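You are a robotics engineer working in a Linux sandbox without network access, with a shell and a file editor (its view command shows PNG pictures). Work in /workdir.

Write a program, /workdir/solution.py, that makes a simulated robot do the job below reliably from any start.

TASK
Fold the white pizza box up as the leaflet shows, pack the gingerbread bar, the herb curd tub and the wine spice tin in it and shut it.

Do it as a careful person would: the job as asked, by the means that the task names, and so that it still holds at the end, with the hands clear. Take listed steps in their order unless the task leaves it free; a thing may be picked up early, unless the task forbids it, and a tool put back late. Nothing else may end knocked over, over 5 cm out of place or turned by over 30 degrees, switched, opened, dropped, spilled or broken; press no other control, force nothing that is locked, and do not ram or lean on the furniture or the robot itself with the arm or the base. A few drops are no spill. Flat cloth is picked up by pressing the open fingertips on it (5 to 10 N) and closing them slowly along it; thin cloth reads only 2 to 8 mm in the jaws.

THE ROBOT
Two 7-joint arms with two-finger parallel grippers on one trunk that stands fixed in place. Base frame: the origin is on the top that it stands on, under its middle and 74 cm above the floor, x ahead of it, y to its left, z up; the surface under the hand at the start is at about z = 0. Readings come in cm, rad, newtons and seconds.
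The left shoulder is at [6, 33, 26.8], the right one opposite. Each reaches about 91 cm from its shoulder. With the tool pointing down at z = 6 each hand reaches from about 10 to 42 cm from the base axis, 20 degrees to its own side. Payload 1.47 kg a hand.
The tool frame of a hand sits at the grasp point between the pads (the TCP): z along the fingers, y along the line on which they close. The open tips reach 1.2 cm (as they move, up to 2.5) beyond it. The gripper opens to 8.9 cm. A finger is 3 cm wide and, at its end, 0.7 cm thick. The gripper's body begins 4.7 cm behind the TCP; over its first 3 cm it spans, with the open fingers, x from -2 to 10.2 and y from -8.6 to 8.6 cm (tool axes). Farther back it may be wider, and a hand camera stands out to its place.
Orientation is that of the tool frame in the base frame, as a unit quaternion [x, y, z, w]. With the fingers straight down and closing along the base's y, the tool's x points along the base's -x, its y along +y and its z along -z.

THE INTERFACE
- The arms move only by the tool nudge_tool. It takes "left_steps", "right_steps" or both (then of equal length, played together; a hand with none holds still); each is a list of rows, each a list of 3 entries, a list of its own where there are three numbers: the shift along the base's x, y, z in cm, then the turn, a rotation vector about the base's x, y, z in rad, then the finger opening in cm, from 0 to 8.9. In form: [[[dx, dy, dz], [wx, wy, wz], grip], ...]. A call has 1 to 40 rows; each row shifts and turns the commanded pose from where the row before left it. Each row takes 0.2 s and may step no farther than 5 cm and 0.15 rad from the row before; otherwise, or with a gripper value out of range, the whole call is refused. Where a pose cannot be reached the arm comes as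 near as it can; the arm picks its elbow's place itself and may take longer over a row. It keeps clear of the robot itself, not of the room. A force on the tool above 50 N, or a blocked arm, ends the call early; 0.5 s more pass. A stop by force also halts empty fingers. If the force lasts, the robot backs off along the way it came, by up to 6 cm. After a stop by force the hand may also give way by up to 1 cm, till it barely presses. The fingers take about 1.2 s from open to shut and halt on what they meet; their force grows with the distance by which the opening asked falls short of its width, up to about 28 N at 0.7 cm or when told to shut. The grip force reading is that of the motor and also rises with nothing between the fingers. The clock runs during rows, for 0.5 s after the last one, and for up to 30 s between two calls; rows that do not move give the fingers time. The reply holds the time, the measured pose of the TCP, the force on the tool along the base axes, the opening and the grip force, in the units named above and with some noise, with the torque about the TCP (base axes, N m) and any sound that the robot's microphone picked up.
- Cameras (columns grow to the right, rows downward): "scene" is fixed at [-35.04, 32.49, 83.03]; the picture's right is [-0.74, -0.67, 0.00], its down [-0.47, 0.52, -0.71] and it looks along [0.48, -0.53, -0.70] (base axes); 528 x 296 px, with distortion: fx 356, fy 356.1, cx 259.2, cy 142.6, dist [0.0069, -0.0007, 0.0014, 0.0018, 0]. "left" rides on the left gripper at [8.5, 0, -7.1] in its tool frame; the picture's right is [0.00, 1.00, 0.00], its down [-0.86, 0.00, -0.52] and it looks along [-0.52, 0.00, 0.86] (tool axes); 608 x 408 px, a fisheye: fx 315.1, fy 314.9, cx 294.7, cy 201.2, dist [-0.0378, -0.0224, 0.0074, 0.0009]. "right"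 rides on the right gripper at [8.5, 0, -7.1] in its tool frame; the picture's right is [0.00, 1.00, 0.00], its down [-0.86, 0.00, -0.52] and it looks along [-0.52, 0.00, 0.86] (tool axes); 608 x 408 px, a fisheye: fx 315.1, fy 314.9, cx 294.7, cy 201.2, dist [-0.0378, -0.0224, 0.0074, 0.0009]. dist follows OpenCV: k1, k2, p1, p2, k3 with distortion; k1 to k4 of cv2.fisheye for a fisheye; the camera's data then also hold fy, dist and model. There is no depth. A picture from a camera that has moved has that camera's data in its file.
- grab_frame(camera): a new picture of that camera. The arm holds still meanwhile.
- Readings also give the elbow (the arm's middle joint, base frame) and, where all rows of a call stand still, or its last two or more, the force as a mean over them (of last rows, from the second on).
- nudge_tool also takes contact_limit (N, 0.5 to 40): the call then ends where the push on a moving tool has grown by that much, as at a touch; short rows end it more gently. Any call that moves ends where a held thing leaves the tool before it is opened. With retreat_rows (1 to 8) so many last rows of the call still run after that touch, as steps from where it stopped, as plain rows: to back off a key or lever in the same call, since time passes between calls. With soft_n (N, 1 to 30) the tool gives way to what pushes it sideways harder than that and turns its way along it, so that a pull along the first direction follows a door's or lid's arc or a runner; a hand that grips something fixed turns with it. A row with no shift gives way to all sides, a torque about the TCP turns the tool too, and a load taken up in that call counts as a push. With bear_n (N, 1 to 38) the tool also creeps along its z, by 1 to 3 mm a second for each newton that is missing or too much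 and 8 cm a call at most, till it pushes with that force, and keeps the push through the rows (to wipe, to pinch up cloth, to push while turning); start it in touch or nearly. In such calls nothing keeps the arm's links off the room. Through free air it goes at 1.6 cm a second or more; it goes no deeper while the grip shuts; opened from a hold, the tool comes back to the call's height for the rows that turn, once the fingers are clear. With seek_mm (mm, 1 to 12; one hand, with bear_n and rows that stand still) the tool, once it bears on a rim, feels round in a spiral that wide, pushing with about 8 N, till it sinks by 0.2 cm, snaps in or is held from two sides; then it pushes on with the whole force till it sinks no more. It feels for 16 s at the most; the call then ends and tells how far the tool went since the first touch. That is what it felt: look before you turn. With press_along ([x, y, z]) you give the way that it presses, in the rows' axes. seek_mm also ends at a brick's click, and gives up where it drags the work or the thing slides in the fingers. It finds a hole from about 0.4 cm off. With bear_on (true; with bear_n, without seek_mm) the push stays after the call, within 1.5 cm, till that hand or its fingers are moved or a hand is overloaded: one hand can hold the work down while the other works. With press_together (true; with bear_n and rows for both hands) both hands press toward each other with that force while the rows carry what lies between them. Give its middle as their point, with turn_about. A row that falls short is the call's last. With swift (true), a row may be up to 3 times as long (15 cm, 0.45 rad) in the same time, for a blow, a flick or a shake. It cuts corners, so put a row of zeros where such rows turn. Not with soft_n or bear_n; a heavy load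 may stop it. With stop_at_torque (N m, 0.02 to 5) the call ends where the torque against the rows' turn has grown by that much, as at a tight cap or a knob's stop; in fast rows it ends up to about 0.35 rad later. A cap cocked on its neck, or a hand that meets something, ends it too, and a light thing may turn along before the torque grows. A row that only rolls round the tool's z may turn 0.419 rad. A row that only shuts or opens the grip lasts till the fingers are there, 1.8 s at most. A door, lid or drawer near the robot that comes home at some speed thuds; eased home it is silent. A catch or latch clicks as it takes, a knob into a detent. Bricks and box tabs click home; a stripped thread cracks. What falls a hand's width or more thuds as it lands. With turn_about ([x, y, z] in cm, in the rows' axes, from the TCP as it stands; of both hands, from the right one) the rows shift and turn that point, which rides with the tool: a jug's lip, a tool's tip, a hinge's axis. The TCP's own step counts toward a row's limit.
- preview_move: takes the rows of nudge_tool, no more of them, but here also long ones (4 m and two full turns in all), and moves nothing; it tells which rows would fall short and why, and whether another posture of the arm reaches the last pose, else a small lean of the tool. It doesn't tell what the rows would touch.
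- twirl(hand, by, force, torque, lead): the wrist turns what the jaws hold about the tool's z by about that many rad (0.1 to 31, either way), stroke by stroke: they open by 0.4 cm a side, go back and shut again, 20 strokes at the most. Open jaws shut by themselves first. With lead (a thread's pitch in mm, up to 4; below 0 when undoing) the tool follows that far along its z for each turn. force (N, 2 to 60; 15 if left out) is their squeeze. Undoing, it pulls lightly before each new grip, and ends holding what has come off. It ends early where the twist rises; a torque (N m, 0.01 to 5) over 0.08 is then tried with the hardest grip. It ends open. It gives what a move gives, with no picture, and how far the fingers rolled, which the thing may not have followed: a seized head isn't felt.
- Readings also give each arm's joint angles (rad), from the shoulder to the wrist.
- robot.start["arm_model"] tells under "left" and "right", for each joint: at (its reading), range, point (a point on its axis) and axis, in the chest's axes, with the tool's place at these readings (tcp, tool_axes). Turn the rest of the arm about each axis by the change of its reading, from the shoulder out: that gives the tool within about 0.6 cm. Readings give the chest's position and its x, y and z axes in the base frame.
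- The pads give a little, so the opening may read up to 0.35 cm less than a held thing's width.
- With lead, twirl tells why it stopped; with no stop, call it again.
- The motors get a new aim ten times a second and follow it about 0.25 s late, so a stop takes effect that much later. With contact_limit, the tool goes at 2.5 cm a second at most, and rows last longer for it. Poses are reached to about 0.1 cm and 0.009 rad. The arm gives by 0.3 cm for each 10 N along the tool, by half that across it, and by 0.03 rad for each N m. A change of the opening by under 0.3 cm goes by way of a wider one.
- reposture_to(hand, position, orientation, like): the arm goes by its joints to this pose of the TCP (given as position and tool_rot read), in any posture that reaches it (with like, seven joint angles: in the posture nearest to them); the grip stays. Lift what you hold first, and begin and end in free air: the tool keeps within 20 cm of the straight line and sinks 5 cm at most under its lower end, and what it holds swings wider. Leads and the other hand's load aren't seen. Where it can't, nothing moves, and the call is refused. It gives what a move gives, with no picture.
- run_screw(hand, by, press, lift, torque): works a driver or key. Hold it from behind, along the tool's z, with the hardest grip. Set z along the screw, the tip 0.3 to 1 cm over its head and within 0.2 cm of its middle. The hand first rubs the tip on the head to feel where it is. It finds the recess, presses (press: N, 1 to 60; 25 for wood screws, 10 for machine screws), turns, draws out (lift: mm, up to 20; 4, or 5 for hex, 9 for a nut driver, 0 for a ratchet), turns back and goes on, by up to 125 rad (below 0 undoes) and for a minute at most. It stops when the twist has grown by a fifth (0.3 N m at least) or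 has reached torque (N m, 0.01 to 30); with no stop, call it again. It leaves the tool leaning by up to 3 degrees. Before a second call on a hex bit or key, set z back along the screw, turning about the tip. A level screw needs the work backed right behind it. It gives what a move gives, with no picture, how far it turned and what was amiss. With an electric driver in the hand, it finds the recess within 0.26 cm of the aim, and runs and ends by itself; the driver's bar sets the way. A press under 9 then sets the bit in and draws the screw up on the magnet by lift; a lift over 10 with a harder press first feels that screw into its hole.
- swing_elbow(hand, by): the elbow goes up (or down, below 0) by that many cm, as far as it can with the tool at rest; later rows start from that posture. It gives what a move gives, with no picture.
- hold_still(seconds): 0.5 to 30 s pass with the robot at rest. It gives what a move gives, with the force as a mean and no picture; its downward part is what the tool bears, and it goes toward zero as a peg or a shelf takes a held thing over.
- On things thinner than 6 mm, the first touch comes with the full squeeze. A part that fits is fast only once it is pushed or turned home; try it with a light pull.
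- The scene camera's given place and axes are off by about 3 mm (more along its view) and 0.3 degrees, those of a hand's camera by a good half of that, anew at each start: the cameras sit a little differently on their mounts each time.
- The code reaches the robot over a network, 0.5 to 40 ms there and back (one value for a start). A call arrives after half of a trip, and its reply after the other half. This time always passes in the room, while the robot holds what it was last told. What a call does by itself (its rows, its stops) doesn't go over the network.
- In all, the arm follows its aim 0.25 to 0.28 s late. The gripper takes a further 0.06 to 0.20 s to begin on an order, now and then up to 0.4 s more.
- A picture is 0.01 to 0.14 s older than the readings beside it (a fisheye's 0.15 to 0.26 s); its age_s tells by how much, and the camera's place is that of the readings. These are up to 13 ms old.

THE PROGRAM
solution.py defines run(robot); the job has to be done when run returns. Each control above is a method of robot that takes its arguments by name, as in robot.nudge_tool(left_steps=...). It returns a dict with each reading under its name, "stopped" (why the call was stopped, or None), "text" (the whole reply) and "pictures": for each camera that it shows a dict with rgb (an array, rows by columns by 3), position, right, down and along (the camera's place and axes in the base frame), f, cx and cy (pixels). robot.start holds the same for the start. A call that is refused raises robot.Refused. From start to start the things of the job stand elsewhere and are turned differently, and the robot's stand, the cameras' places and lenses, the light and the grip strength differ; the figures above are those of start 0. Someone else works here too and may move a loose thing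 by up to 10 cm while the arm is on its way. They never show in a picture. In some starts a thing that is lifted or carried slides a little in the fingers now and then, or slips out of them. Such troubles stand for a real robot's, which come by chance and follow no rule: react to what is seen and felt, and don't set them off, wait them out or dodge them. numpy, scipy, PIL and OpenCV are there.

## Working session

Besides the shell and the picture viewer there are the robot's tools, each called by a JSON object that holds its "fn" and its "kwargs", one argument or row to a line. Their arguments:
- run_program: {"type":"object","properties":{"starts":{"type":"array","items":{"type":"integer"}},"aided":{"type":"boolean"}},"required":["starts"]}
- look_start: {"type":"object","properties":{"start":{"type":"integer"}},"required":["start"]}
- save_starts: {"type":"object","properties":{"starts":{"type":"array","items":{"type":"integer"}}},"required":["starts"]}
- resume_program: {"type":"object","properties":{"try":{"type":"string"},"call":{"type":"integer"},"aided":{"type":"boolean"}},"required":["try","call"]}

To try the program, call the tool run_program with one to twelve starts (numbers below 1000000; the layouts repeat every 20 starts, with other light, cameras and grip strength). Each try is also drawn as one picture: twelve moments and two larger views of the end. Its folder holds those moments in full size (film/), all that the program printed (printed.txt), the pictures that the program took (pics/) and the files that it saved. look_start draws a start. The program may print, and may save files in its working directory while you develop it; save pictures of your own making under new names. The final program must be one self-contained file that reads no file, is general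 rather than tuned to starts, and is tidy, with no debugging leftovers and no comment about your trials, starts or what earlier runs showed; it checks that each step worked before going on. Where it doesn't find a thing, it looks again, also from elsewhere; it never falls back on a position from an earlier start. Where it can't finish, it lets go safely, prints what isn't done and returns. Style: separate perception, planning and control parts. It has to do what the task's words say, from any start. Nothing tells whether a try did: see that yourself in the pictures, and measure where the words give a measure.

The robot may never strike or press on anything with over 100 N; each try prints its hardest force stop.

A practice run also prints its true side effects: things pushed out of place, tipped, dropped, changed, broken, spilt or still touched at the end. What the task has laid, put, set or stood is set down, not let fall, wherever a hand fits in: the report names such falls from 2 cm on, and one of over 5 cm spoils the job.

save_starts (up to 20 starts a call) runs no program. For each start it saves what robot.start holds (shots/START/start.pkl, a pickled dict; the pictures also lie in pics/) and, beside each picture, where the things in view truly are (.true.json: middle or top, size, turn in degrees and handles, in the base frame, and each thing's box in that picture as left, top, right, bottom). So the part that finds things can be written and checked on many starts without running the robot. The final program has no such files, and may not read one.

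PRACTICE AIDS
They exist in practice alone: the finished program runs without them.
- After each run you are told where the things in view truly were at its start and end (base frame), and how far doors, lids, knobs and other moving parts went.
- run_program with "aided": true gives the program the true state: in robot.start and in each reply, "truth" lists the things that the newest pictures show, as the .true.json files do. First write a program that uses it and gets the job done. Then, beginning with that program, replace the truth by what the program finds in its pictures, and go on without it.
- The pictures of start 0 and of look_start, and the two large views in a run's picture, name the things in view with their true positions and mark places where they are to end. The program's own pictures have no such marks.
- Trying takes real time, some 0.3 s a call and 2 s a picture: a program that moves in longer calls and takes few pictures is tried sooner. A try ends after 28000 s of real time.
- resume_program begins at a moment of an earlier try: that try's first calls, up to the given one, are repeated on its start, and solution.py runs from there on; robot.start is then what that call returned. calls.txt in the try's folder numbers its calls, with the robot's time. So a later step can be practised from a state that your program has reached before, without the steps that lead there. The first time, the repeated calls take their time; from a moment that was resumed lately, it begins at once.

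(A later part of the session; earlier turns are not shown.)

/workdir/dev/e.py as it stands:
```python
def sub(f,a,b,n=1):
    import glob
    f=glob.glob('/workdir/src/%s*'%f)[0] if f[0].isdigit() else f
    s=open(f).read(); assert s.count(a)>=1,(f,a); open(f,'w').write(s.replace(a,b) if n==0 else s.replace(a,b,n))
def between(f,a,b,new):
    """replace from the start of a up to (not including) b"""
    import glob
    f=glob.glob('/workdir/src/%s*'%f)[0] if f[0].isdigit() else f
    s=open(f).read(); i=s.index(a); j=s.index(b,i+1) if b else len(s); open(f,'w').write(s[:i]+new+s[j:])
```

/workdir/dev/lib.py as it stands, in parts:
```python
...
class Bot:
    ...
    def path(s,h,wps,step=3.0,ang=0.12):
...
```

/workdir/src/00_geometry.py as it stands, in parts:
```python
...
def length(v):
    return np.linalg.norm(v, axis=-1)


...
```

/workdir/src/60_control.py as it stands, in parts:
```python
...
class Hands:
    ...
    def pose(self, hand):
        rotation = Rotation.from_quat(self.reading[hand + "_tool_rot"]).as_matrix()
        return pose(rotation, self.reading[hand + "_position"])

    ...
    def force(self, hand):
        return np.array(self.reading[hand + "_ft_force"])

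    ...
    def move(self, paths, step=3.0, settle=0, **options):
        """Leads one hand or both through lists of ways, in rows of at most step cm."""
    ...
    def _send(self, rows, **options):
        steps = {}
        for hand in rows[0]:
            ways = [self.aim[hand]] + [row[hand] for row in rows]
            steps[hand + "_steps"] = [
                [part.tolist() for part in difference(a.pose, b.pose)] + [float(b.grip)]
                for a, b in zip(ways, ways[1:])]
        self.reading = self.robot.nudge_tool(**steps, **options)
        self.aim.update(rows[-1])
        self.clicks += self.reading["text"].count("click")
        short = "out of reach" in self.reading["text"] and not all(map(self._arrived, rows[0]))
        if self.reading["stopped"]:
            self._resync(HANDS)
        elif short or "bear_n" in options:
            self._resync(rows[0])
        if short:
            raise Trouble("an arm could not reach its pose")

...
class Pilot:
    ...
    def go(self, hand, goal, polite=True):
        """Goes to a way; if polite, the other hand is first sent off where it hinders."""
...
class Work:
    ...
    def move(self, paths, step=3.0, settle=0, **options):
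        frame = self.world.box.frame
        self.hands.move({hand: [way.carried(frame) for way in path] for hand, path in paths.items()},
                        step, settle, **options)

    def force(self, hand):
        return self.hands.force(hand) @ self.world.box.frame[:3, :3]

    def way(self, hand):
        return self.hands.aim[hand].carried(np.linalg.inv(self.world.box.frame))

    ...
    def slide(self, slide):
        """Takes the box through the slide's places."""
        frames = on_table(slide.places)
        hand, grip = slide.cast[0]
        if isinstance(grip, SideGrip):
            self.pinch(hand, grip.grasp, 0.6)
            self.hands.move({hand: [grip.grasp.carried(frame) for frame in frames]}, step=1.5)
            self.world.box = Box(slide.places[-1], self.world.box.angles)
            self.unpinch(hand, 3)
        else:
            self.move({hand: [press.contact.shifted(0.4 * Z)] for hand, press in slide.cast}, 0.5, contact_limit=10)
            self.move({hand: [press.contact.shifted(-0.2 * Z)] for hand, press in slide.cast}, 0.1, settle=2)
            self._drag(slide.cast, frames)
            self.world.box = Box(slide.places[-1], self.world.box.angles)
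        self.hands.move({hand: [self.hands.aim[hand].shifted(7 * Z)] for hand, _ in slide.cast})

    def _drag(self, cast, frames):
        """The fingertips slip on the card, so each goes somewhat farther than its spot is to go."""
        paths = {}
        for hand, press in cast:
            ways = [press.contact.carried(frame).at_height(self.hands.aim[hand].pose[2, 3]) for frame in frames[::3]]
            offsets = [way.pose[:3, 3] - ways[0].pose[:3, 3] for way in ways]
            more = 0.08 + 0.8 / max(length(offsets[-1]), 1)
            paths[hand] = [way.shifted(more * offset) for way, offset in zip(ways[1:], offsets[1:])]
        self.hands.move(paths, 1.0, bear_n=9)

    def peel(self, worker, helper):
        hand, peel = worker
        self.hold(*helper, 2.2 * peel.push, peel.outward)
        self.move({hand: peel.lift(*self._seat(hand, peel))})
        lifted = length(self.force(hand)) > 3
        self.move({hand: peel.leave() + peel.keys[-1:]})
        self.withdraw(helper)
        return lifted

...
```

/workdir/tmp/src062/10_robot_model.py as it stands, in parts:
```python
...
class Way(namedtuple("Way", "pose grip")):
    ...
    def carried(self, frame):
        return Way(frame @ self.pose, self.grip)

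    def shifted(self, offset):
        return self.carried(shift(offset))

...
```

```bash
cd /workdir; ls runs/073_start104; cat runs/073_start104/printed.txt | cut -c1-250; cat dev/f.sh; sed -n 1,40p runs/073_start104/calls.txt | cut -c1-220; cat src/30_perception.py
```

```text
calls.txt
film
film.png
pics
printed.txt
solution.py
Could not fold up the left side, as stopped in row 7 (right hand): the force on the tool passed its limit at 50 N (the readings are from after the stop); the commanded pose is now the measured one.
Could not fold up the left side, as stopped in row 2 (right hand): the force on the tool passed its limit at 50 N (the readings are from after the stop); the commanded pose is now the measured one.
Could not fold up the left side, as stopped in row 4 (right hand): the force on the tool passed its limit at 50 N (the readings are from after the stop); the commanded pose is now the measured one.
Could not fold up the left side, as stopped in row 4 (right hand): the force on the tool passed its limit at 50 N (the readings are from after the stop); the commanded pose is now the measured one.
Could not fold up the left side, as stopped in row 2 (right hand): the force on the tool passed its limit at 50 N (the readings are from after the stop); the commanded pose is now the measured one.
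f () 
{ 
    awk -v a=$2 -v b=$3 '/^#/{n=substr($1,2)+0} n>=a&&n<=b' runs/$1/all.txt | grep -v ' hol ' | sed 's/ stops so far.*//; s/ nud / /' | cut -c1-${4:-175}
}
1 1.2 s nudge_tool
2 3.2 s reposture_to
3 5.8 s reposture_to
4 6.8 s hold_still
5 6.8 s grab_frame
6 6.8 s grab_frame
7 6.8 s grab_frame
8 14.1 s reposture_to
9 16.4 s reposture_to
10 17.4 s hold_still
11 17.4 s grab_frame
12 17.4 s grab_frame
13 17.4 s grab_frame
14 49.3 s reposture_to
15 53.1 s reposture_to
16 55.9 s reposture_to
17 57.5 s nudge_tool
18 58.5 s hold_still
19 58.5 s grab_frame
20 58.5 s grab_frame
21 58.5 s grab_frame
22 62.7 s nudge_tool
23 65.4 s nudge_tool
24 67.1 s nudge_tool
25 70.6 s nudge_tool
26 72.3 s nudge_tool
27 73.4 s nudge_tool
28 75.3 s nudge_tool
29 76.7 s nudge_tool
30 78.2 s nudge_tool
31 79.5 s nudge_tool
32 81.2 s nudge_tool
33 84.8 s reposture_to
34 86.3 s nudge_tool
35 90.4 s reposture_to
36 92.3 s reposture_to
37 93.3 s hold_still
38 93.3 s grab_frame
39 93.3 s grab_frame
40 93.3 s grab_frame


# ======================================================================================
# Perception
# ======================================================================================

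class View:
    """One picture with its camera, and how much each pixel looks like card and not like wood."""

    def __init__(self, picture, balls):
        self.camera = picture
        self.eye = np.array(picture["position"], float)
        self.axes = np.array([picture["right"], picture["down"], picture["along"]], float)
        self.rgb = np.asarray(picture["rgb"], np.float32)
        self.open = ~self._covered(*balls)
        self.cardness = self._cardness(self.open & (self.rgb.max(-1) > 45))

    def _cardness(self, usable):
        """+1 for card and -1 for wood, which is far redder than blue, and 0 for unknown."""
        red, blue = self.rgb[..., 0], self.rgb[..., 2]
        warmth = (red - blue) / (red + 1)
        card = np.median(np.r_[warmth[usable & (warmth < 0.33) & (red > 120)], 0.15])
        excess = red - blue - card * red
        wood = np.median(np.r_[excess[usable & (warmth > card + 0.25) & (excess > 20)], 80])
        return np.float32(usable * np.clip((0.47 - excess / wood) / 0.2, -1, 1))

    def pixels(self, points):
        x, y, z = np.moveaxis((points - self.eye) @ self.axes.T, -1, 0)
        k = self.camera["dist"]
        if self.camera["model"] == "fisheye":
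            radius = np.hypot(x, y) + 1e-9
            angle = np.minimum(np.arctan2(radius, z), 1.5)
            scale = angle * np.polyval([*k[3::-1], 1], angle ** 2) / radius
            u, v = x * scale, y * scale
        else:
            u, v = (np.clip(part / np.maximum(z, 1e-3), -2, 2) for part in (x, y))
            square = u * u + v * v
            scale = np.polyval([k[4], k[1], k[0], 1], square)
            u, v = (u * scale + 2 * k[2] * u * v + k[3] * (square + 2 * u * u),
                    v * scale + 2 * k[3] * u * v + k[2] * (square + 2 * v * v))
        return np.stack([self.camera["f"] * u + self.camera["cx"],
                         self.camera["fy"] * v + self.camera["cy"]], -1).astype(np.float32)

    def sample(self, image, points):
        """The values of an image of this view at a grid of points in the room."""
        return cv2.remap(image, self.pixels(points), None, cv2.INTER_LINEAR)

    def _covered(self, centres, radii):
        """The pixels in which one of these balls is seen."""
        mask = np.zeros(self.rgb.shape[:2], np.uint8)
        circle = np.array([heading(angle) for angle in range(0, 360, 20)])
        for centre, radius in zip(centres, radii):
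            ray = centre - self.eye
            if length(ray) > 1.1 * radius and unit(ray) @ self.axes[2] > 0.1:
                spread = np.tan(np.arcsin(radius / length(ray)))
                rim = (spread * circle + Z) @ pointing(ray, self.axes[0]).T
                cv2.fillPoly(mask, [np.int32(self.pixels(self.eye + rim))], 1)
        return mask > 0


class Silhouette:
    """A view redrawn as a pinhole picture of a region, to weigh outlines of white things in it.

    Only pixels with the table behind them count, and none that show one of the masked solids.
    """

    def __init__(self, view, room, region, pixels_per_cm, masked=()):
        middle = region.mean(0)
        self.eye, self.axes = view.eye, pointing(middle - view.eye, view.axes[0])
        self.focus = pixels_per_cm * length(middle - view.eye)
        self.area = pixels_per_cm ** -2
        self.corner = np.zeros(2)
        spots = np.clip(self._pixels(region), -1.5 * self.focus, 1.5 * self.focus)
        self.corner = spots.min(0)
        u, v = np.meshgrid(*(np.arange(a, b) for a, b in zip(self.corner, spots.max(0))))
        rays = np.stack([u, v, np.full_like(u, self.focus)], -1) @ self.axes.T
        ground = view.eye + rays * (view.eye[2] / np.maximum(-rays[..., 2:], 1e-3))
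        self.weights = view.sample(view.cardness, view.eye + rays) * room.on_top(ground, 0.7)
        self.weights[cv2.dilate(self._drawn(masked), None, iterations=int(pixels_per_cm / 2)) > 0] = 0
        self.strict_weights = np.minimum(self.weights, 5 * self.weights)

    def _pixels(self, points):
        local = (points - self.eye) @ self.axes
        return self.focus * local[:, :2] / np.maximum(local[:, 2:], 1) - self.corner

    def _drawn(self, solids):
        mask = np.zeros(self.weights.shape, np.uint8)
        for corners in solids:
            hull = cv2.convexHull(np.int32(np.round(8 * self._pixels(corners))))
            cv2.fillConvexPoly(mask, hull, 1, shift=3)
        return mask

    def agreement(self, solids, strict=False):
        """The area of card, less that of wood, within the outline of these solids (cm^2)."""
        mask = self._drawn(solids)
        weights = self.strict_weights if strict else self.weights
        return cv2.mean(weights, mask)[0] * cv2.countNonZero(mask) * self.area

    def wood_within(self, solids):
        """The share of the visible outline of these solids that shows wood."""
        inside = self.weights[self._drawn(solids) > 0]
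        return (inside < -0.5).sum(), (np.abs(inside) > 0.5).sum()


class Edges:
    """The edges in a view, but for those on masked solids, to weigh the box's edges against."""

    def __init__(self, view, blur, masked=()):
        self.view = view
        hidden = np.uint8(~view.open)
        for corners in masked:
            cv2.fillConvexPoly(hidden, cv2.convexHull(np.int32(view.pixels(corners))), 1)
        logs = np.log(cv2.GaussianBlur(view.rgb, (0, 0), 0.7) + 15)
        slopes = (cv2.Sobel(logs, -1, 1, 0) + 1j * cv2.Sobel(logs, -1, 0, 1)) / 8
        doubled = (slopes ** 2).mean(-1) / ((np.abs(slopes) ** 2).mean(-1) + 0.06 ** 2) * (hidden == 0)
        self.field = cv2.GaussianBlur(np.float32(np.dstack([doubled.real, doubled.imag, hidden == 0])), (0, 0), blur)

    def support(self, box):
        """For each piece of the box's edges, how well an edge shows there, and whether it is in sight."""
        ends, seen = box.edges_from(self.view.eye)
        pixels = self.view.pixels(ends)
        real, imag, usable = cv2.remap(self.field, pixels.mean(0)[None], None, cv2.INTER_LINEAR)[0].T
        run = (pixels[1] - pixels[0]) @ (1, 1j)
        return seen * ((1j * imag - real) * run ** 2).real / (np.abs(run) ** 2 + 1), seen * usable


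def climb(score, start, steps, halvings):
    """A pattern search for a peak of score, along the given steps and ever shorter ones."""
    best, value = np.array(start, float), score(np.array(start, float))
    for halving in range(halvings + 1):
        moved = True
        while moved:
            moved = False
            for step in np.concatenate([steps, -steps]) / 2 ** halving:
                while (trial := score(best + step)) > value:
                    best, value, moved = best + step, trial, True
    return best, value


def around(solids, margin):
    """The corners of these solids, and points a margin beyond them on all sides."""
    corners = np.concatenate(solids)
    return np.concatenate([corners + margin * way for way in (X, -X, Y, -Y)])


def plane(low, high, height, pixels_per_cm):
    """A grid of points on a level plane; rows run along y and columns along x."""
    x, y = np.meshgrid(*(np.arange(a, b, 1 / pixels_per_cm) for a, b in zip(low, high)))
    return np.stack([x, y, np.full_like(x, height)], -1)


def find_table(views):
    """The low and the high corner of the wooden top that the robot stands on."""
    points = plane((-40, -130), (110, 130), 0, 1)
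    wood = np.uint8(np.any([view.sample(view.cardness, points) < -0.6 for view in views], 0))
    patches = cv2.connectedComponents(cv2.morphologyEx(wood, cv2.MORPH_OPEN, np.ones((3, 3))))[1]
    top = np.isin(patches, patches[cv2.erode(wood, np.ones((6, 6))) > 0])
    if not top.any():
        raise Trouble("the table is not to be seen")
    return points[top][:, :2].min(0), points[top][:, :2].max(0)


def find_white_thing(views, room, solids_at, places, masked=()):
    """The place, near one of the given ones, at which a white thing's outline fits the views."""
    low, high = room.table
    region = grid(*zip(low, high), (0, 25))
    coarse = [Silhouette(view, room, region, 1.5, masked) for view in views]

    def score(place, strict=True):
        solids = solids_at(place)
        return sum(silhouette.agreement(solids, strict) for silhouette in coarse)

    seeds = sorted(places, key=score, reverse=True)[:12]
    best = max((climb(score, seed, np.diag([2, 2, 6]), 1) for seed in seeds), key=lambda r: r[1])[0]
    return climb(lambda place: score(place, False), best, np.diag([0.5, 0.5, 1.5]), 1)[0]


def find_leaflet(views, room):
    """The place of the leaflet, which stands on the far half of the table, or None."""
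    low, high = room.table
    middle = (low[0] + high[0]) / 2
    places = grid(np.arange(middle + 7, high[0] - 5, 5), np.arange(low[1] + 20, high[1] - 15, 6),
                  (-115, -90, -65))
    place = find_white_thing(views, room, lambda p: room.leaflet_sheets(p) if p[0] > middle else [], places)
    sheets = room.leaflet_sheets(place)
    wood, seen = np.sum([Silhouette(view, room, around(sheets, 2), 3).wood_within(sheets) for view in views], 0)
    return place if seen > 1200 and wood < 0.06 * seen else None


def find_box(views, room, box, masked):
    """Searches the table for a box with the given folds, and returns it at the best place."""
    low, high = room.table
    shape = Box(np.zeros(3), box.angles).solids()
    places = grid(np.arange(8, 40, 6), np.arange(low[1] + 15, high[1] - 12, 6), range(0, 360, 24))
    place = find_white_thing(views, room, lambda p: [apply(on_table(p), s) for s in shape], places, masked)
    return Box(place, box.angles)


class BoxFit:
    """Fits the box to some views, by its outline against the table and by its edges."""

    def __init__(self, views, room, guesses, masked):
        region = around([solid for guess in guesses for solid in guess.solids()], 6)
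        self.rough, self.fine = (
            [(Silhouette(view, room, region, pixels_per_cm, masked), Edges(view, blur, masked)) for view in views]
            for pixels_per_cm, blur in ((4, 3), (8, 1.5)))

    @staticmethod
    def score(box, evidence):
        solids = box.solids()
        return sum(silhouette.agreement(solids) + edges.support(box)[0].sum()
                   for silhouette, edges in evidence)

    def best(self, guesses, doubts):
        """The best box near one of the guesses, of which the first is the likeliest.

        Doubts name the angles that are fitted, each with the spread expected about its guess.
        """
        names, spreads = list(doubts), np.array(list(doubts.values()), float)
        axes = np.eye(3 + len(names))
        steps = list(axes * np.r_[0.8, 0.8, 2, np.minimum(spreads, 10)])
        steps += [8 * (axes[3 + names.index(PANELS[name].parent)] - axes[3 + index])
                  for index, name in enumerate(names) if PANELS[name].parent in names]

        def box_at(values, guess):
            return Box(values[:3], {**guess.angles, **dict(zip(names, values[3:]))})

        def fitted(guess):
            expected = np.array([guess.angles[name] for name in names])

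            def score(evidence, values):
                surprise = np.log1p(((values[3:] - expected) / spreads) ** 2).sum() + 2 * (guess is not guesses[0])
                return self.score(box_at(values, guess), evidence) - 2 * surprise

            values, _ = climb(partial(score, self.rough), np.r_[guess.place, expected], np.array(steps), 1)
            values, value = climb(partial(score, self.fine), values, np.array(steps) / 4, 1)
            return value, box_at(values, guess)

        return max(map(fitted, guesses), key=lambda result: result[0])[1]

    def quality(self, box):
        """How well the edges of a box show, less the share of wood within its outline."""
        solids = box.solids()
        wood, seen = np.sum([silhouette.wood_within(solids) for silhouette, _ in self.rough], 0)
        support, sight = np.sum([np.sum(edges.support(box), 1) for _, edges in self.fine], 0)
        return support / max(sight, 200) - wood / (seen + 1)


def measure_box(views, room, guesses, doubts, masked):
    """The box that shows near one of the guesses, or None."""
    fit = BoxFit(views, room, guesses, masked)
    box = fit.best(guesses, doubts)
    return box if fit.quality(box) > 0.13 else None


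def good_pattern(good, yaw, pixels_per_cm):
    """Averaging kernels for a good's top: for its coloured parts, and for its pale ones."""
    span = np.arange(-int(5.5 * pixels_per_cm), int(5.5 * pixels_per_cm) + 1) / pixels_per_cm
    x, y = np.meshgrid(span, span)
    u, v = x * cos(yaw) + y * sin(yaw), y * cos(yaw) - x * sin(yaw)
    if good is BAR:
        almonds = np.array([np.hypot((u - at) / 0.55, v / 1.0) for at in (-3, 0, 3)])
        parts = [(almonds.min(0) > 1.4) & (np.abs(u) < 4.7) & (np.abs(v) < 1.9)], almonds < 1
    else:
        radius = np.hypot(u, v)
        rim = (radius > good.width / 2 - 0.6) & (radius < good.width / 2)
        parts = [rim & (s * w > 0) for s in SIGNS for w in (u, v)], [(radius > 1.1) & (radius < 1.9)]
    return [[np.float32(part / part.sum()) for part in kind] for kind in parts]


def good_likeness(good, rgb, pattern):
    """For each pixel of a top view, how much the good's top seems to be centred there.

    The bar is brown with three pale almonds. The others are pale with a green or a crimson rim.
    """
    pale = np.min([cv2.filter2D(rgb[..., 2], -1, mark) for mark in pattern[1]], 0) + 10
    red, green, blue = np.moveaxis([cv2.filter2D(rgb, -1, part) + 10 for part in pattern[0]], -1, 0)
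    contrast = (pale - blue) / (pale + blue)
    if good is BAR:
        return (contrast * ((green > 0.45 * red) & (green < 0.72 * red) & (blue < 0.5 * red)))[0]
    tint = (red + blue - 2 * green) / (red + green + blue) * (1 if good is TIN else -1.5)
    return np.minimum(1.5 * contrast, 2.5 * tint).min(0)


def find_good(views, room, good, near=None, radius=np.inf, floor=0.0):
    """The place of a good that stands at floor height within a radius of a place, or None."""
    def peak(view, near, radius, yaws, pixels_per_cm):
        low, high = np.maximum(room.table[0], near[:2] - radius), np.minimum(room.table[1], near[:2] + radius)
        points = plane(low - 6, high + 6, floor + good.height, pixels_per_cm)
        possible = (view.sample(np.float32(view.open), points) * room.on_top(points, 2)
                    * (length(points[..., :2] - near[:2]) < radius))
        rgb, best = view.sample(view.rgb, points), (0, near)
        for yaw in yaws if good is BAR else [0]:
            likeness = possible * good_likeness(good, rgb, good_pattern(good, yaw, pixels_per_cm))
            at = np.unravel_index(likeness.argmax(), likeness.shape)
            if likeness[at] > best[0]:
                best = likeness[at], vec(*points[at][:2], yaw)
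        return best

    def closely(view):
        place = peak(view, 0 * Z if near is None else near, radius, range(0, 180, 12), 3)[1]
        likeness, place = peak(view, place, min(radius, 1), place[2] + np.arange(-8, 9, 2), 8)
        good_enough = likeness > (0.42 if good is BAR else 0.2)
        return good_enough * (likeness + 0.2 * (view.camera["model"] == "fisheye")), place

    rating, place = max(map(closely, views), key=lambda result: result[0])
    return place if rating else None
```

```bash
cd /workdir; grep -n "bear_n" runs/072_start2*/all.txt runs/072_start3*/all.txt | cut -c1-330 | head -20; grep -n -B4 "bear_n" runs/072_start28/all.txt | cut -c1-250 | head -30; cat dev/e.py; cat dev/build.py
```

```text
def sub(f,a,b,n=1):
    import glob
    f=glob.glob('/workdir/src/%s*'%f)[0] if f[0].isdigit() else f
    s=open(f).read(); assert s.count(a)>=1,(f,a); open(f,'w').write(s.replace(a,b) if n==0 else s.replace(a,b,n))
def between(f,a,b,new):
    """replace from the start of a up to (not including) b"""
    import glob
    f=glob.glob('/workdir/src/%s*'%f)[0] if f[0].isdigit() else f
    s=open(f).read(); i=s.index(a); j=s.index(b,i+1) if b else len(s); open(f,'w').write(s[:i]+new+s[j:])
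"""build.py [final] [until=NAME] [resume=RUNDIR:CALL] [verbose]"""
import sys,glob,pickle,base64
a=dict(x.split('=',1) if '=' in x else (x,1) for x in sys.argv[1:])
s=''.join(open(f).read() for f in sorted(glob.glob('/workdir/src/*.py')))
if 'final' not in a:
    R,n=None,0
    if 'resume' in a:
        d,n=a['resume'].split(':'); n=int(n); d=glob.glob('/workdir/runs/%s*'%d); assert len(d)==1,d
        S=pickle.load(open(d[0]+'/states.pkl','rb')); R=base64.b64encode(pickle.dumps(S[n])).decode(); print(d[0])
    s+='\nUNTIL=%r; RESUME=%r; N0=%d; VERBOSE=%r; COUNT_REFUSED=1; CHEAT=%r\n'%(a.get('until'),R,n,'verbose' in a,'cheat' in a)+open('/workdir/dev/debug.py').read()
    if 'extra' in a: s+=open(a['extra']).read()
compile(s,'solution.py','exec'); open('/workdir/solution.py','w').write(s); print(len(s.split('\n')),'lines')
```

```bash
cd /workdir; cat dev/debug.py; grep -n "STOP\|passed its limit\|50 N" runs/072_start28/all.txt | cut -c1-200 | head -5
```

```text
# ---------------------------------------------------------------- DEBUG TAIL
import pickle as _pk, time as _time, builtins as _bi, traceback as _tb, base64 as _b64
np.set_printoptions(precision=1,suppress=True,linewidth=220)
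_log=open('log.txt','w'); _all=open('all.txt','w'); _states={}
def log(*a):
    _bi.print('#%d'%SPY.n,*a,file=_log,flush=True); _bi.print('>>>',*a,file=_all,flush=True)
def print(*a): _bi.print(*a); log('!!',*a)
def _ab(n): return ''.join(w[0] for w in n.split()).upper()+('d' if n=='lid' else '')
class Spy:
    def __init__(s,robot):
        s.r=robot; s.n=N0; s.T={}; s.fresh=[]; s.start=dict(robot.start); s.Refused=robot.Refused; s.job=None; s.grabs=0; s.still=set(); s.note(robot.start)
    def note(s,r):
        if 'truth' in r:
            s.fresh=[]
            for t in r['truth']:
                n=t['name'].replace('white pizza box ','').replace('white pizza box','box').replace('lid wing','wing').replace('lid flap','flap')
                if n=='leaflet' and n in s.T and length(np.subtract(t['centre'],s.T[n]['centre']))>.15: log('LEAFLET',t['centre'])
                s.T[n]=t; s.fresh.append(n)
    def angles(s): return ' '.join('%s=%.0f'%(_ab(n),s.T[n]['now']) for n in PANELS if n in s.fresh and abs(s.T[n].get('now',0))>.9)
    def place(s,n='box'): return vec(*s.T[n]['centre'][:2],s.T[n]['yaw'])
    def __getattr__(s,name):
        def call(**k):
            try: r=getattr(s.r,name)(**k)
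            except s.Refused as e:
                s.n+=COUNT_REFUSED; log('REFUSED',name,str(e)[:160]); raise
            s.n+=1; o=''
            if name=='grab_frame': s.grabs+=1; r['pictures'][k['camera']]['grab']=s.grabs
            elif name!='hold_still': s.still=set()
            s.note(r); s.still|=set(s.fresh)
            if name!='grab_frame':
                box=s.job.world.box; F=box.frame if box is not None else np.eye(4)
                for h in HANDS:
                    if h+'_steps' in k or k.get('hand')==h or length(np.array(r[h+'_ft_force']))>3:
                        P=np.linalg.inv(F)@pose(Rotation.from_quat(r[h+'_tool_rot']).as_matrix(),r[h+'_position']); w=r[h+'_width']
                        o+=' %s(%.2f %.2f %.2f) w%.2f F(%.0f %.0f %.0f)'%(h[0].upper(),*(P[:3,3]+P[:3,2]*finger_length(w)),w,*(np.array(r[h+'_ft_force'])@F[:3,:3]))
                        if name=='reposture_to': o+=' q'+str(np.array(r[h+'_joint angles']))
                extra=[l for l in r['text'].split('\n') if not re.match(r'(left|right|time_s|chest)[_ :]',l)]
                if 'box' in s.T and box is not None:
                    d=s.place()-box.place; o+=' d(%.1f %.1f %.0f)'%(*(d@F[:3,:3])[:2],wrap(d[2]))
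                _bi.print('#%d %.0f %s%s'%(s.n,r['time_s'],name[:3],o),s.angles() if name=='nudge_tool' else '',' '.join(extra)[:150],file=_all,flush=True)
                if r['stopped'] and 'contact_limit' not in k: log('STOP',str(r['stopped'])[:110])
            return r
        return call
def _wrap(cls,name):
    def deco(f):
        old=getattr(cls,name); setattr(cls,name,lambda self,*a,**k:f(old,self,*a,**k))
    return deco
def _snapshot(job):
    w=job.world
    _states[SPY.n]=dict(box=tuple(w.box),loose={g.name:p for g,p in w.loose.items()},packed={g.name:p for g,p in w.packed.items()},table=w.room.table,leaflet=w.room.leaflet,
        left=len(job.tasks),start={k:SPY.start[k] for k in('arm_model','chest position')})
    _pk.dump(_states,open('states.pkl','wb'))
class _Enough(BaseException): pass
@_wrap(Job,'attempt')
def _(old,self,step,later):
    _snapshot(self)
    if UNTIL and UNTIL in step.name: raise _Enough
    log('==',step.name,'t%.0f'%self.hands.reading['time_s']); r=old(self,step,later)
    if not r: log('NOT felt right')
    return r
@_wrap(Job,'pack')
def _(old,self,good):
    _snapshot(self)
    if UNTIL=='pack': raise _Enough
    log('== pack',good.name); old(self,good); log('  at',self.world.packed[good])
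@_wrap(Stager,'plan')
def _(old,self,step,later,may,*a):
    p=old(self,step,later,may,*a)
    d=lambda cast:' '.join(h[0].upper()+':'+type(m).__name__ for h,m in cast)
    if p.slide: log('  slide',d(p.slide.cast),'to',p.slide.places[-1],'c%.1f+%.1f'%(p.slide.cost,p.cost-p.slide.cost),[g.name for g in p.in_the_way] or '')
    elif p.cost>4 or p.in_the_way or VERBOSE: log('  cast',d(p.cast),'c%.1f'%p.cost,[g.name for g in p.in_the_way] or '')
    return p
@_wrap(Work,'take')
def _(old,self,good,c):
    p=c.grasp.pose[:2,3]
    log('  carry',good.name,c.pick.hand,c.pick.turn,c.pick.pitch,'c%.1f'%c.cost,p,'to',c.goal,('true %s'%SPY.place(good.name)) if good.name in SPY.T else '')
    return old(self,good,c)
@_wrap(Work,'_lower')
def _(old,self,good,hand,way):
    r=old(self,good,hand,way); d=self.hands.pose(hand)[2,3]-way.pose[2,3]
    if abs(d)>.4: log('  lowered HIGH by %.1f'%d)
    return r
@_wrap(Pilot,'_follow')
def _(old,self,hand,routes):
    if routes[0].cost>8: log('  route',hand,'c%.1f'%routes[0].cost)
    return old(self,hand,routes)
_data=[]
@_wrap(Lookout,'views')
def _(old,self,pictures):
    pictures=list(pictures); SPY.shot=dict(cams=[{k:v for k,v in p.items() if k!='rgb'} for p in pictures],joints={h:(self.hands.joints(h),self.hands.width(h)) for h in HANDS})
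    return old(self,pictures)
def _dump(kind,w,was,**k):
    if 1:
        _data.append(dict(kind=kind,n=SPY.n,**SPY.shot,box=tuple(was),loose={g.name:p for g,p in w.loose.items()},packed={g.name:p for g,p in w.packed.items()},table=w.room.table,leaflet=w.room.leaflet,
            truth=(SPY.place() if 'box' in SPY.T else w.box.place,{n:SPY.T[n]['now'] for n in PANELS if n in SPY.T and 'now' in SPY.T[n]}),fresh=set(SPY.still),**k))
        _pk.dump(_data,open('data.pkl','wb'))
@_wrap(Lookout,'inspect')
def _(old,self,outcomes=({},),doubts=(),*a):
    was=self.world.box
    try: old(self,outcomes,doubts,*a)
    except Trouble as t:
        if not CHEAT or 'look as' not in str(t): _dump('failed',self.world,was,outcomes=outcomes,doubts=doubts); raise
        log('  NO FIT'); self.world.box=Box(SPY.place(),was.folded(outcomes[0]).angles)
    _dump('inspect',self.world,was,outcomes=outcomes,doubts=doubts)
    b=self.world.box; o='  saw %s'%b.place+(' q%.2f'%SPY.q if SPY.q<.22 else '')
    if length((b.place-was.place)[:2])>.7 or abs(b.place[2]-was.place[2])>1.5: o+=' moved %s'%(b.place-was.place)
    d=0*Z
    if 'box' in SPY.T:
        d=b.place-SPY.place(); d[2]=wrap(d[2])
        if length(d[:2])>.35 or abs(d[2])>1: o+=' err %s'%d
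    for n in PANELS:
        t=SPY.T.get(n,{}).get('now')
        if n in doubts or (t is not None and n in SPY.still and abs(t-b.angles[n])>10): o+=' %s=%.0f'%(_ab(n),b.angles[n])+('' if t is None else '(%.0f%s)'%(t,'' if n in SPY.still else '?'))
    log(o)
    if CHEAT: self.world.box=Box(b.place-d*(length(d[:2])>.6 or abs(d[2])>2),{**b.angles,**{n:SPY.T[n]['now'] for n in PANELS if all(m in SPY.still for g in ([n],)+tuple(g for g in(FRONT,LID_CHAIN) if n in g) for m in g) and 'now' in SPY.T[n]}})
@_wrap(BoxFit,'best')
def _(old,self,guesses,doubts):
    b=old(self,guesses,doubts); SPY.fit=b; SPY.q=self.quality(b); return b
@_wrap(Lookout,'confirm_box')
def _(old,self):
    try: old(self)
    finally:
        _dump('confirm',self.world,self.world.box); d=SPY.fit.place-self.world.box.place
        if length(d[:2])>.5 or abs(d[2])>1.5 or SPY.q<.15: log('  confirm',d,'q%.2f'%SPY.q)
_JobInit=Job.__init__
def _init(self,robot):
    _JobInit(self,robot); SPY.job=self
Job.__init__=_init
if RESUME:
    _S=_pk.loads(_b64.b64decode(RESUME))
    def _survey(self):
        w=self.world; G={g.name:g for g in GOODS}
        w.box=Box(*_S['box']); w.loose={G[n]:p for n,p in _S['loose'].items()}; w.packed={G[n]:p for n,p in _S['packed'].items()}
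        w.room.table=_S['table']; w.room.leaflet=_S['leaflet']; SPY.job.tasks=SPY.job.tasks[-_S['left']:]
    Lookout.survey=_survey
_run=run
def run(robot):
    global SPY
    SPY=Spy(robot); t0=_time.time()
    if RESUME: SPY.start.update(_S['start'])
    try: _run(SPY)
    except _Enough: log('enough')
    except Exception: log(_tb.format_exc()); raise
    log('END cpu %.0f real %.0f'%(_time.process_time(),_time.time()-t0),SPY.angles())
56:#70 159 nud L(-5.76 -16.30 0.29) w0.00 F(0 -0 2) R(5.79 -5.58 0.31) w0.02 F(-0 0 1) d(-0.1 -0.6 -2) LS=19 stops so far: 1, the hardest at 50 N stopped in row 4 (right hand): the force on the tool p
57:>>> STOP stopped in row 4 (right hand): the force on the tool passed its limit at 50 N (the readings are from after the
58:>>> !! Could not fold up the left side, as stopped in row 4 (right hand): the force on the tool passed its limit at 50 N (the readings are from after the stop); the commanded pose is now the measur
59:#71 161 nud L(-5.82 -16.26 7.34) w0.00 F(-1 0 -2) d(-0.1 -0.6 -2) LS=19 stops so far: 1, the hardest at 50 N
60:#72 163 nud R(5.87 -5.50 7.20) w0.02 F(1 -1 -0) d(-0.1 -0.6 -2) LS=19 stops so far: 1, the hardest at 50 N
```

```bash
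cd /workdir; . dev/f.sh; f 072_start28 62 86 230; grep -h -A8 "slide L:Press R:Press\|slide R:Press L:Press" runs/072_start2[1359]/all.txt | grep " nud " | cut -c1-130 | head -20
```

```text
#62 149 rep R(4.99 -4.00 16.29) w0.02 F(-1 -1 0) q[ 1.4 -0.8  0.   2.8  0.   1.1  1.6] d(-0.2 -0.0 0)  
#63 150 R(5.01 -3.97 8.28) w0.02 F(1 1 -1) d(-0.2 -0.0 0) LS=19 
#68 155 L(-5.09 -15.96 0.74) w0.00 F(0 -0 -0) R(5.04 -3.99 0.70) w0.02 F(0 1 -0) d(-0.2 -0.0 0) LS=19 
#69 158 L(-5.05 -15.95 0.30) w0.00 F(0 2 2) R(5.05 -4.03 0.28) w0.02 F(-2 -0 5) d(-0.2 -0.0 0) LS=19 
#70 159 L(-5.76 -16.30 0.29) w0.00 F(0 -0 2) R(5.79 -5.58 0.31) w0.02 F(-0 0 1) d(-0.1 -0.6 -2) LS=19
>>> STOP stopped in row 4 (right hand): the force on the tool passed its limit at 50 N (the readings are from after the
>>> !! Could not fold up the left side, as stopped in row 4 (right hand): the force on the tool passed its limit at 50 N (the readings are from after the stop); the commanded pose is now the measured one.
#71 161 L(-5.82 -16.26 7.34) w0.00 F(-1 0 -2) d(-0.1 -0.6 -2) LS=19
#72 163 R(5.87 -5.50 7.20) w0.02 F(1 -1 -0) d(-0.1 -0.6 -2) LS=19
#73 165 R(5.88 -5.61 25.07) w0.02 F(-0 0 -0) d(-0.1 -0.6 -2) LS=19
#74 168 rep R(-7.55 22.52 34.55) w0.02 F(-1 -0 -1) q[-0.7 -0.7 -0.   2.3  0.2  2.1  2.4] d(-0.1 -0.6 -2) 
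#75 170 rep L(-3.18 -10.79 34.60) w0.00 F(-1 -0 0) q[ 0.9 -0.6 -0.   2.3  0.5  1.3 -2.4] d(-0.1 -0.6 -2) 
>>>   saw [ 13.2 -12.7 169.8] moved [ 0.   0.6 -2.8]
>>> NOT felt right
>>> == fold up the left side t171
>>>   slide L:Press to [ 24.  16. 165.] c9.7+4.8 ['herb curd tub', 'wine spice tin']
#80 184 rep L(-5.47 -31.10 7.62) w0.00 F(0 -1 0) q[ 0.9 -0.2 -0.   2.7 -0.2  1.1 -0.3] d(-0.2 -0.0 0) 
#81 186 L(-5.64 -30.76 8.44) w8.00 F(-0 -0 -0) d(-0.2 -0.0 0) LS=19
>>>   carry herb curd tub left 285 24 c2.0 [24.5 16.1] to [ 56.  30. 225.] true [  24.3   17.  -111. ]
#15 52 nud L(-10.58 -10.95 8.32) w0.00 F(0 -0 1) d(-0.1 -0.1 0)  
#21 64 nud L(-10.46 -11.05 0.74) w0.00 F(0 -1 1) R(-10.53 6.01 0.77) w0.00 F(-0 -0 -1) d(-0.1 -0.1 0)  
#22 66 nud L(-10.53 -11.02 0.29) w0.00 F(1 -1 2) R(-10.52 5.98 0.30) w0.00 F(1 1 3) d(-0.1 -0.1 0)  
#23 70 nud L(-12.36 -20.39 0.27) w0.00 F(4 3 10) R(-8.29 -3.77 0.29) w0.00 F(2 1 6) d(-0.0 -9.1 -8)  
#24 72 nud L(-10.35 -12.55 7.02) w0.00 F(-0 -1 1) R(-9.82 4.95 7.06) w0.00 F(-0 -0 0) d(-0.7 1.2 4)  
```

```bash
cd /workdir; cat > tmp/ed.py <<'EOF'
exec(open('dev/e.py').read())
sub('60','''            self.move({hand: [press.contact.shifted(-0.2 * Z)] for hand, press in slide.cast}, 0.1, settle=2)
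''','')
between('60','    def _drag(self','    def peel(self','''    def _drag(self, cast, frames):
        """The fingertips slip on the card, so each goes somewhat farther than its spot is to go."""
        paths, depths = {}, {}
        for hand, press in cast:
            ways = [press.contact.carried(frame) for frame in (frames[0], *frames[::2])]
            offsets = [way.pose[:3, 3] - ways[0].pose[:3, 3] for way in ways]
            more = 0.08 + 0.8 / max(length(offsets[-1]), 1)
            paths[hand], depths[hand] = [way.shifted(more * offset) for way, offset in zip(ways, offsets)], 0.25
        for index in range(len(ways)):
            self.hands.move({hand: [path[index].shifted(-depths[hand] * Z)] for hand, path in paths.items()},
                            1.0 if index else 0.1, settle=2)
            for hand in paths:
                depths[hand] += np.clip((9 - self.hands.force(hand)[2]) / 35, -0.2, 0.2)

''')
sub('60','''        elif short or "bear_n" in options:''','''        elif short:''')
EOF
python3 tmp/ed.py; grep -n bear_n src/*; python3 dev/build.py "until=lift the right side"; cat runs/073_start113/printed.txt | cut -c1-200; cat runs/073_start118/printed.txt runs/073_start115/printed.txt runs/073_start107/printed.txt| cut -c1-200
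```

```text
2793 lines
Could not fold in the left front ear, as the herb curd tub has been moved.
Could not fold in the right wing, as stopped in row 15 (right hand): the arm was blocked (forearm on something outside); the commanded pose is now the measured one.
Could not pack the gingerbread bar, as there is no room to carry the gingerbread bar.
Could not pack the gingerbread bar, as there is no room to carry the gingerbread bar.
Could not pack the gingerbread bar, as there is no room to carry the gingerbread bar.
Could not pack the gingerbread bar, as there is no room to carry the gingerbread bar.
Could not pack the wine spice tin, as an arm could not reach its pose.
Could not pack the wine spice tin, as there is no room to carry the wine spice tin.
Could not pack the wine spice tin, as there is no room to carry the wine spice tin.
Could not pack the wine spice tin, as there is no room to carry the wine spice tin.
Could not pack the wine spice tin, as there is no room to carry the wine spice tin.
Could not pack the wine spice tin, as there is no room to carry the wine spice tin.
Could not pack the wine spice tin, as stopped in row 13 (right hand): the force on the tool changed by as much as was asked; the commanded pose now lies on the row's line, as far along as the tool got
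Could not pack the wine spice tin, as there is no room to carry the wine spice tin.
Stopped, as the wine spice tin does not get into the box. Not done: packing the wine spice tin, tucking the lid in, pressing the lid shut.
Could not lift the left side, as stopped in row 12 (left hand): the force on the tool passed its limit at 50 N (the readings are from after the stop); the commanded pose is now the measured one.
Could not lift the left side, as stopped in row 5 (left hand): the force on the tool passed its limit at 50 N (the readings are from after the stop); the commanded pose is now the measured one.
Could not lift the right side, as the fingers did not close on the gingerbread bar.
Stopped, as the gingerbread bar is not to be found. Not done: folding the right side, folding the left front ear, folding the right front ear, folding the left back ear, folding the right back ear, ro
Could not lift the left side, as stopped in row 5 (right hand): the force on the tool passed its limit at 50 N (the readings are from after the stop); the commanded pose is now the measured one.
Could not pack the wine spice tin, as the load slipped out of the fingers.
Stopped, as the wine spice tin is not to be found. Not done: packing the wine spice tin, tucking the lid in, pressing the lid shut.
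Could not fold up the left side, as stopped in row 3 (right hand): the force on the tool passed its limit at 50 N (the readings are from after the stop); the commanded pose is now the measured one.
Could not fold up the left side, as stopped in row 3 (right hand): the force on the tool passed its limit at 50 N (the readings are from after the stop); the commanded pose is now the measured one.
Could not pack the herb curd tub, as an arm could not reach its pose.
```

```bash
cd /workdir; cat dev/pic.py | head -30; cat dev/where.py | head -30; awk '{print $1,$2,$4}' runs/073_start118/calls.txt | tail -120 | tr '\n' ';' | sed 's/nudge_tool/n/g; s/grab_frame/g/g; s/reposture_to/r/g; s/hold_still/h/g'; ls runs/073_start118/pics | grep png | tr '\n' ' ' | tail -c 1500
```

```text
"""pic.py RUN scale cols CALL[l|r|s]... : pictures of the last snap before each call, cropped about the picture's middle"""
import sys,glob,cv2,numpy as np
run=glob.glob('/workdir/runs/%s*'%sys.argv[1])[0]; sc=float(sys.argv[2]); cols=int(sys.argv[3])
calls=[int(l.split()[0]) for l in open(run+'/calls.txt') if 'grab_frame' in l]
fs=[f for f in sorted(glob.glob(run+'/pics/*.png'),key=lambda f:int(f.split('/')[-1].split('_')[0])) if '/000_' not in f]
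calls=calls[-len(fs):]
ims=[]
for a in sys.argv[4:]:
    n=int(a.rstrip('lrsF')); cams=[c for c in a if c in 'lrs'] or ['l','r']
    for c in cams:
        k,f=[(k,f) for k,f in zip(calls,fs) if k<=n and f.split('_')[-1][0]==c][-1]
        im=cv2.imread(f)
        im=cv2.resize(im,(608,408)) if c=='s' else im
        if 'F' not in a: im=im[20:320,130:480]
        im=cv2.resize(im,None,fx=sc,fy=sc,interpolation=cv2.INTER_CUBIC); cv2.putText(im,'%d%s'%(k,c),(4,16),0,.5,(0,255,255),1); ims.append(im)
while len(ims)%cols: ims.append(np.zeros_like(ims[0]))
cv2.imwrite('/workdir/tmp/a.png',np.vstack([np.hstack(ims[i:i+cols]) for i in range(0,len(ims),cols)]))
"""where.py RUN a b : tool tips at the pictures between two calls"""
import sys,glob,json,numpy as np
np.set_printoptions(precision=1,suppress=True)
run=glob.glob('/workdir/runs/%s*'%sys.argv[1])[0]
calls=[int(l.split()[0]) for l in open(run+'/calls.txt') if 'grab_frame' in l]
fs=[f for f in sorted(glob.glob(run+'/pics/*.png'),key=lambda f:int(f.split('/')[-1].split('_')[0])) if '/000_' not in f]
for k,f in zip(calls,fs):
    if int(sys.argv[2])<=k<=int(sys.argv[3]) and 'scene' not in f:
        j=json.load(open(f.replace('.png','.json'))); r,d,a=(np.array(j[x]) for x in('right','down','along'))
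        x=-.857*d-.515*a; z=-.515*d+.857*a; p=np.array(j['position'])-8.5*x+7.1*z+2.44*z
        if p[2]<22 or len(sys.argv)>4: print(k,f.split('_')[-1][0],'tip',p,'x',x,'z',z)
63 140.3 g;64 144.2 r;65 146.4 r;66 147.9 n;67 149.0 h;68 149.0 g;69 149.0 g;70 149.1 g;71 153.5 n;72 156.2 n;73 158.0 n;74 159.5 n;75 160.9 n;76 164.4 n;77 166.1 n;78 167.3 n;79 169.2 n;80 170.8 n;81 172.1 n;82 174.1 n;83 176.4 r;84 178.1 n;85 180.3 r;86 181.4 h;87 181.4 g;88 181.4 g;89 181.5 g;90 189.2 r;91 191.3 r;92 192.7 n;93 193.7 h;94 193.7 g;95 193.8 g;96 193.8 g;97 197.9 n;98 200.6 n;99 202.3 n;100 203.7 n;101 207.2 n;102 213.8 n;103 215.1 n;104 216.7 n;105 218.0 n;106 219.3 n;107 223.3 n;108 225.2 n;109 227.5 r;110 228.8 n;111 233.9 r;112 234.9 h;113 234.9 g;114 235.0 g;115 235.0 g;116 247.2 r;117 249.0 n;118 250.0 h;119 250.1 g;120 250.1 g;121 250.1 g;122 251.7 h;123 251.8 g;124 252.8 n;125 256.3 n;126 258.4 n;127 260.4 n;128 261.5 r;129 267.9 r;130 268.9 h;131 268.9 g;132 269.0 g;133 269.0 g;134 274.2 r;135 276.2 r;136 277.2 h;137 277.3 g;138 277.3 g;139 277.4 g;140 281.8 r;141 283.5 r;142 284.5 h;143 284.5 g;144 284.6 g;145 284.6 g;146 290.6 r;147 293.5 r;148 294.6 h;149 294.6 g;150 294.6 g;151 294.7 g;152 299.6 r;153 304.4 r;154 305.4 h;155 305.4 g;156 305.5 g;157 305.5 g;158 314.6 r;159 317.8 r;160 318.8 h;161 318.8 g;162 318.9 g;163 318.9 g;164 323.7 r;165 325.1 r;166 326.1 h;167 326.1 g;168 326.1 g;169 326.2 g;170 331.3 r;171 332.9 r;172 333.9 h;173 334.0 g;174 334.0 g;175 334.1 g;176 340.4 r;177 343.9 r;178 345.6 n;179 346.6 h;180 346.6 g;181 346.7 g;182 346.7 g;000_left.png 000_right.png 000_scene.png 006_left.png 007_right.png 008_scene.png 013_left.png 014_right.png 015_scene.png 020_left.png 021_right.png 022_scene.png 033_left.png 034_right.png 035_scene.png 041_left.png 042_right.png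 043_scene.png 054_left.png 055_right.png 056_scene.png 061_left.png 062_right.png 063_scene.png 073_left.png 074_right.png 075_scene.png 081_left.png 082_right.png 083_scene.png 103_left.png 104_right.png 105_scene.png 111_left.png 112_right.png 113_scene.png 133_left.png 134_right.png 135_scene.png 140_left.png 141_right.png 142_scene.png 144_right.png 153_left.png 154_right.png 155_scene.png 159_left.png 160_right.png 161_scene.png 165_left.png 166_right.png 167_scene.png 171_left.png 172_right.png 173_scene.png 177_left.png 178_right.png 179_scene.png 183_left.png 184_right.png 185_scene.png 189_left.png 190_right.png 191_scene.png 195_left.png 196_right.png 197_scene.png 202_left.png 203_right.png 204_scene.png 
```

```bash
cd /workdir; python3 dev/pic.py 073_start118 0.8 2 123rF 133rF 133lF 133sF; python3 dev/where.py 073_start118 116 134 1
```

```text
119 l tip [23.1  2.4 34.7] x [-1.   0.1  0.3] z [-0.3 -0.4 -0.8]
120 r tip [ 37.7 -39.7   7.5] x [-0.2  0.9  0.2] z [-0.   0.2 -1. ]
123 r tip [ 37.7 -39.7   7.5] x [-0.2  0.9  0.2] z [-0.   0.2 -1. ]
131 l tip [23.2 -2.4 34.1] x [-1.   0.1  0.3] z [-0.3 -0.3 -0.9]
132 r tip [ 23.2 -31.   34.7] x [-1.  -0.1  0.3] z [-0.3  0.4 -0.8]
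```

View /workdir/tmp/a.png

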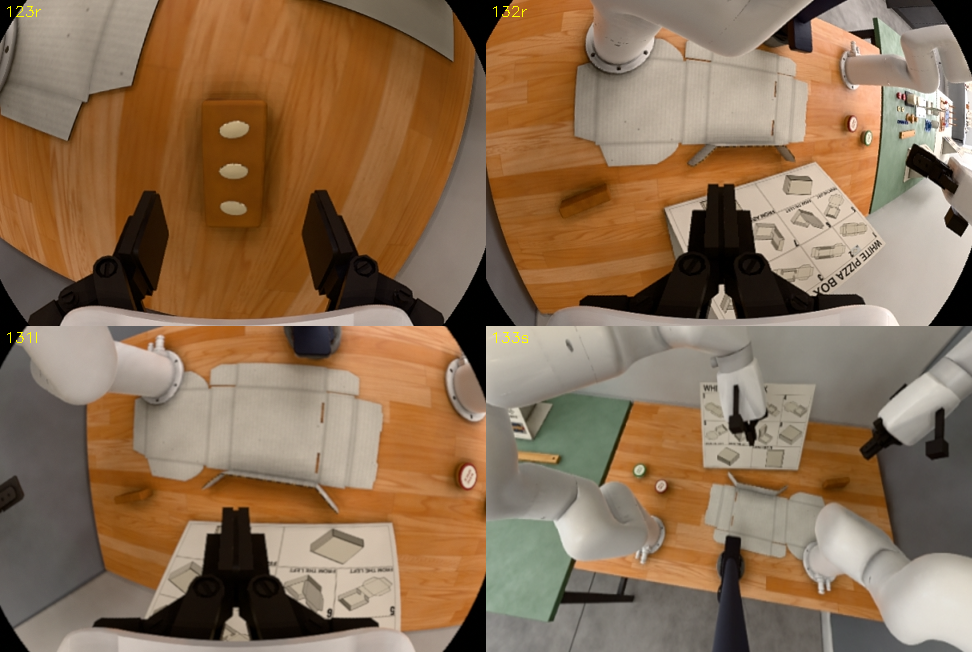

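```bash
cd /workdir; python3 dev/where.py 073_start113 560 900 | cut -c1-90 | tail -32; wc -l runs/073_start113/calls.txt; sed -n 1,200p tmp/t9.py | head -50
```

```text
575 r tip [16.1  3.8  8.2] x [-0.  1. -0.] z [-0. -0. -1.]
605 r tip [ 32.2 -40.4   7.8] x [ 0.9  0.2 -0.4] z [-0.4 -0.1 -0.9]
608 r tip [ 32.2 -40.4   7.8] x [ 0.9  0.2 -0.4] z [-0.4 -0.1 -0.9]
617 r tip [ 17.9 -23.9   7.7] x [ 0.8  0.5 -0.4] z [-0.4 -0.2 -0.9]
628 r tip [15.8 12.5  8.2] x [-0.  1. -0.] z [ 0. -0. -1.]
647 l tip [ 18.2 -24.1   7.6] x [ 0.8  0.5 -0.2] z [-0.2 -0.1 -1. ]
651 l tip [ 18.2 -24.1   7.6] x [ 0.8  0.5 -0.2] z [-0.2 -0.1 -1. ]
658 l tip [24.8  7.7  8.1] x [-0.8 -0.5 -0.2] z [ 0.2  0.1 -1. ]
665 l tip [24.9  7.7  7.9] x [-0.9 -0.5 -0.2] z [ 0.2  0.1 -1. ]
677 r tip [15.3  7.9  8.2] x [-0.5  0.9 -0. ] z [ 0. -0. -1.]
694 l tip [27.8 46.   7.8] x [ 0.9  0.  -0.4] z [-0.4 -0.  -0.9]
698 l tip [27.8 46.   7.8] x [ 0.9  0.  -0.4] z [-0.4 -0.  -0.9]
703 l tip [20.7 10.3  8.3] x [ 0.9  0.  -0.4] z [-0.4  0.  -0.9]
710 l tip [20.7 10.3  8.1] x [ 0.9  0.  -0.4] z [-0.4  0.  -0.9]
723 r tip [44.  28.8  7.5] x [1.  0.  0.2] z [ 0.2  0.  -1. ]
726 r tip [44.  28.8  7.5] x [1.  0.  0.2] z [ 0.2  0.  -1. ]
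765 r tip [16.1  7.8  8.2] x [ 0.  1. -0.] z [ 0. -0. -1.]
795 r tip [16.  16.2  8.2] x [ 0.  1. -0.] z [-0. -0. -1.]
811 r tip [32.1 20.4  8.2] x [ 0.  1. -0.] z [-0. -0. -1.]
830 runs/073_start113/calls.txt
src=open('tmp/t5.py').read(); exec(src[:src.index('job,w=setup(16)')])
import pickle
def load(run,n,lay):
    job,w=setup(lay); S=pickle.load(open('runs/%s/states.pkl'%run,'rb'))[n]; G={g.name:g for g in GOODS}
    w.box=Box(*S['box']); w.loose={G[n]:p for n,p in S['loose'].items()}; w.packed={G[n]:p for n,p in S['packed'].items()}; w.room.table=S['table']; w.room.leaflet=S['leaflet']; job.tasks=job.tasks[-S['left']:]
    return job,w
if __name__=='__main__':
    job,w=load('070_start9',413,9); step=flap_step(w.box); c,casts=job.stager._rate(step,w.box,w.box.place[None]); print(c)
    explain(job.stager.clearance,step,casts[0],w.box.place,w.box)
    (h,m),(h2,p)=casts[0]; print(m.skew,m.camera)
    ways=[m.at(s) for s in stages(m.stances[2],m.stances[3],6)]; cl=job.stager.clearance
    _,b=cl.track(h,ways,w.box.frame); _,b2=cl.track(h2,p.keys[-1:],w.box.frame)
    D=length(b[0][:,:,None]-b2[0][0][None,None])-np.add.outer(b[1],b2[1]); print([(round(d.min(),1),tuple(map(int,np.unravel_index(d.argmin(),d.shape)))) for d in D])
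    print(cl.arms[h].solve(w.box.frame@np.array([x.pose for x in ways]))[0])
    job,w=load('070_start15',663,15); sl=job.stager._slide(vec(30,8,300)); h,m=sl.cast[0]
    _,b=job.stager.clearance.track(h,m.keys,w.box.frame); print(terms(job.router,h,b,(np.zeros((1,3))-99,vec(1))), m.keys[-1].pose[:3,3], job.stager.clearance.arms[h].solve(w.box.frame@np.array([x.pose for x in m.keys]))[0])
```

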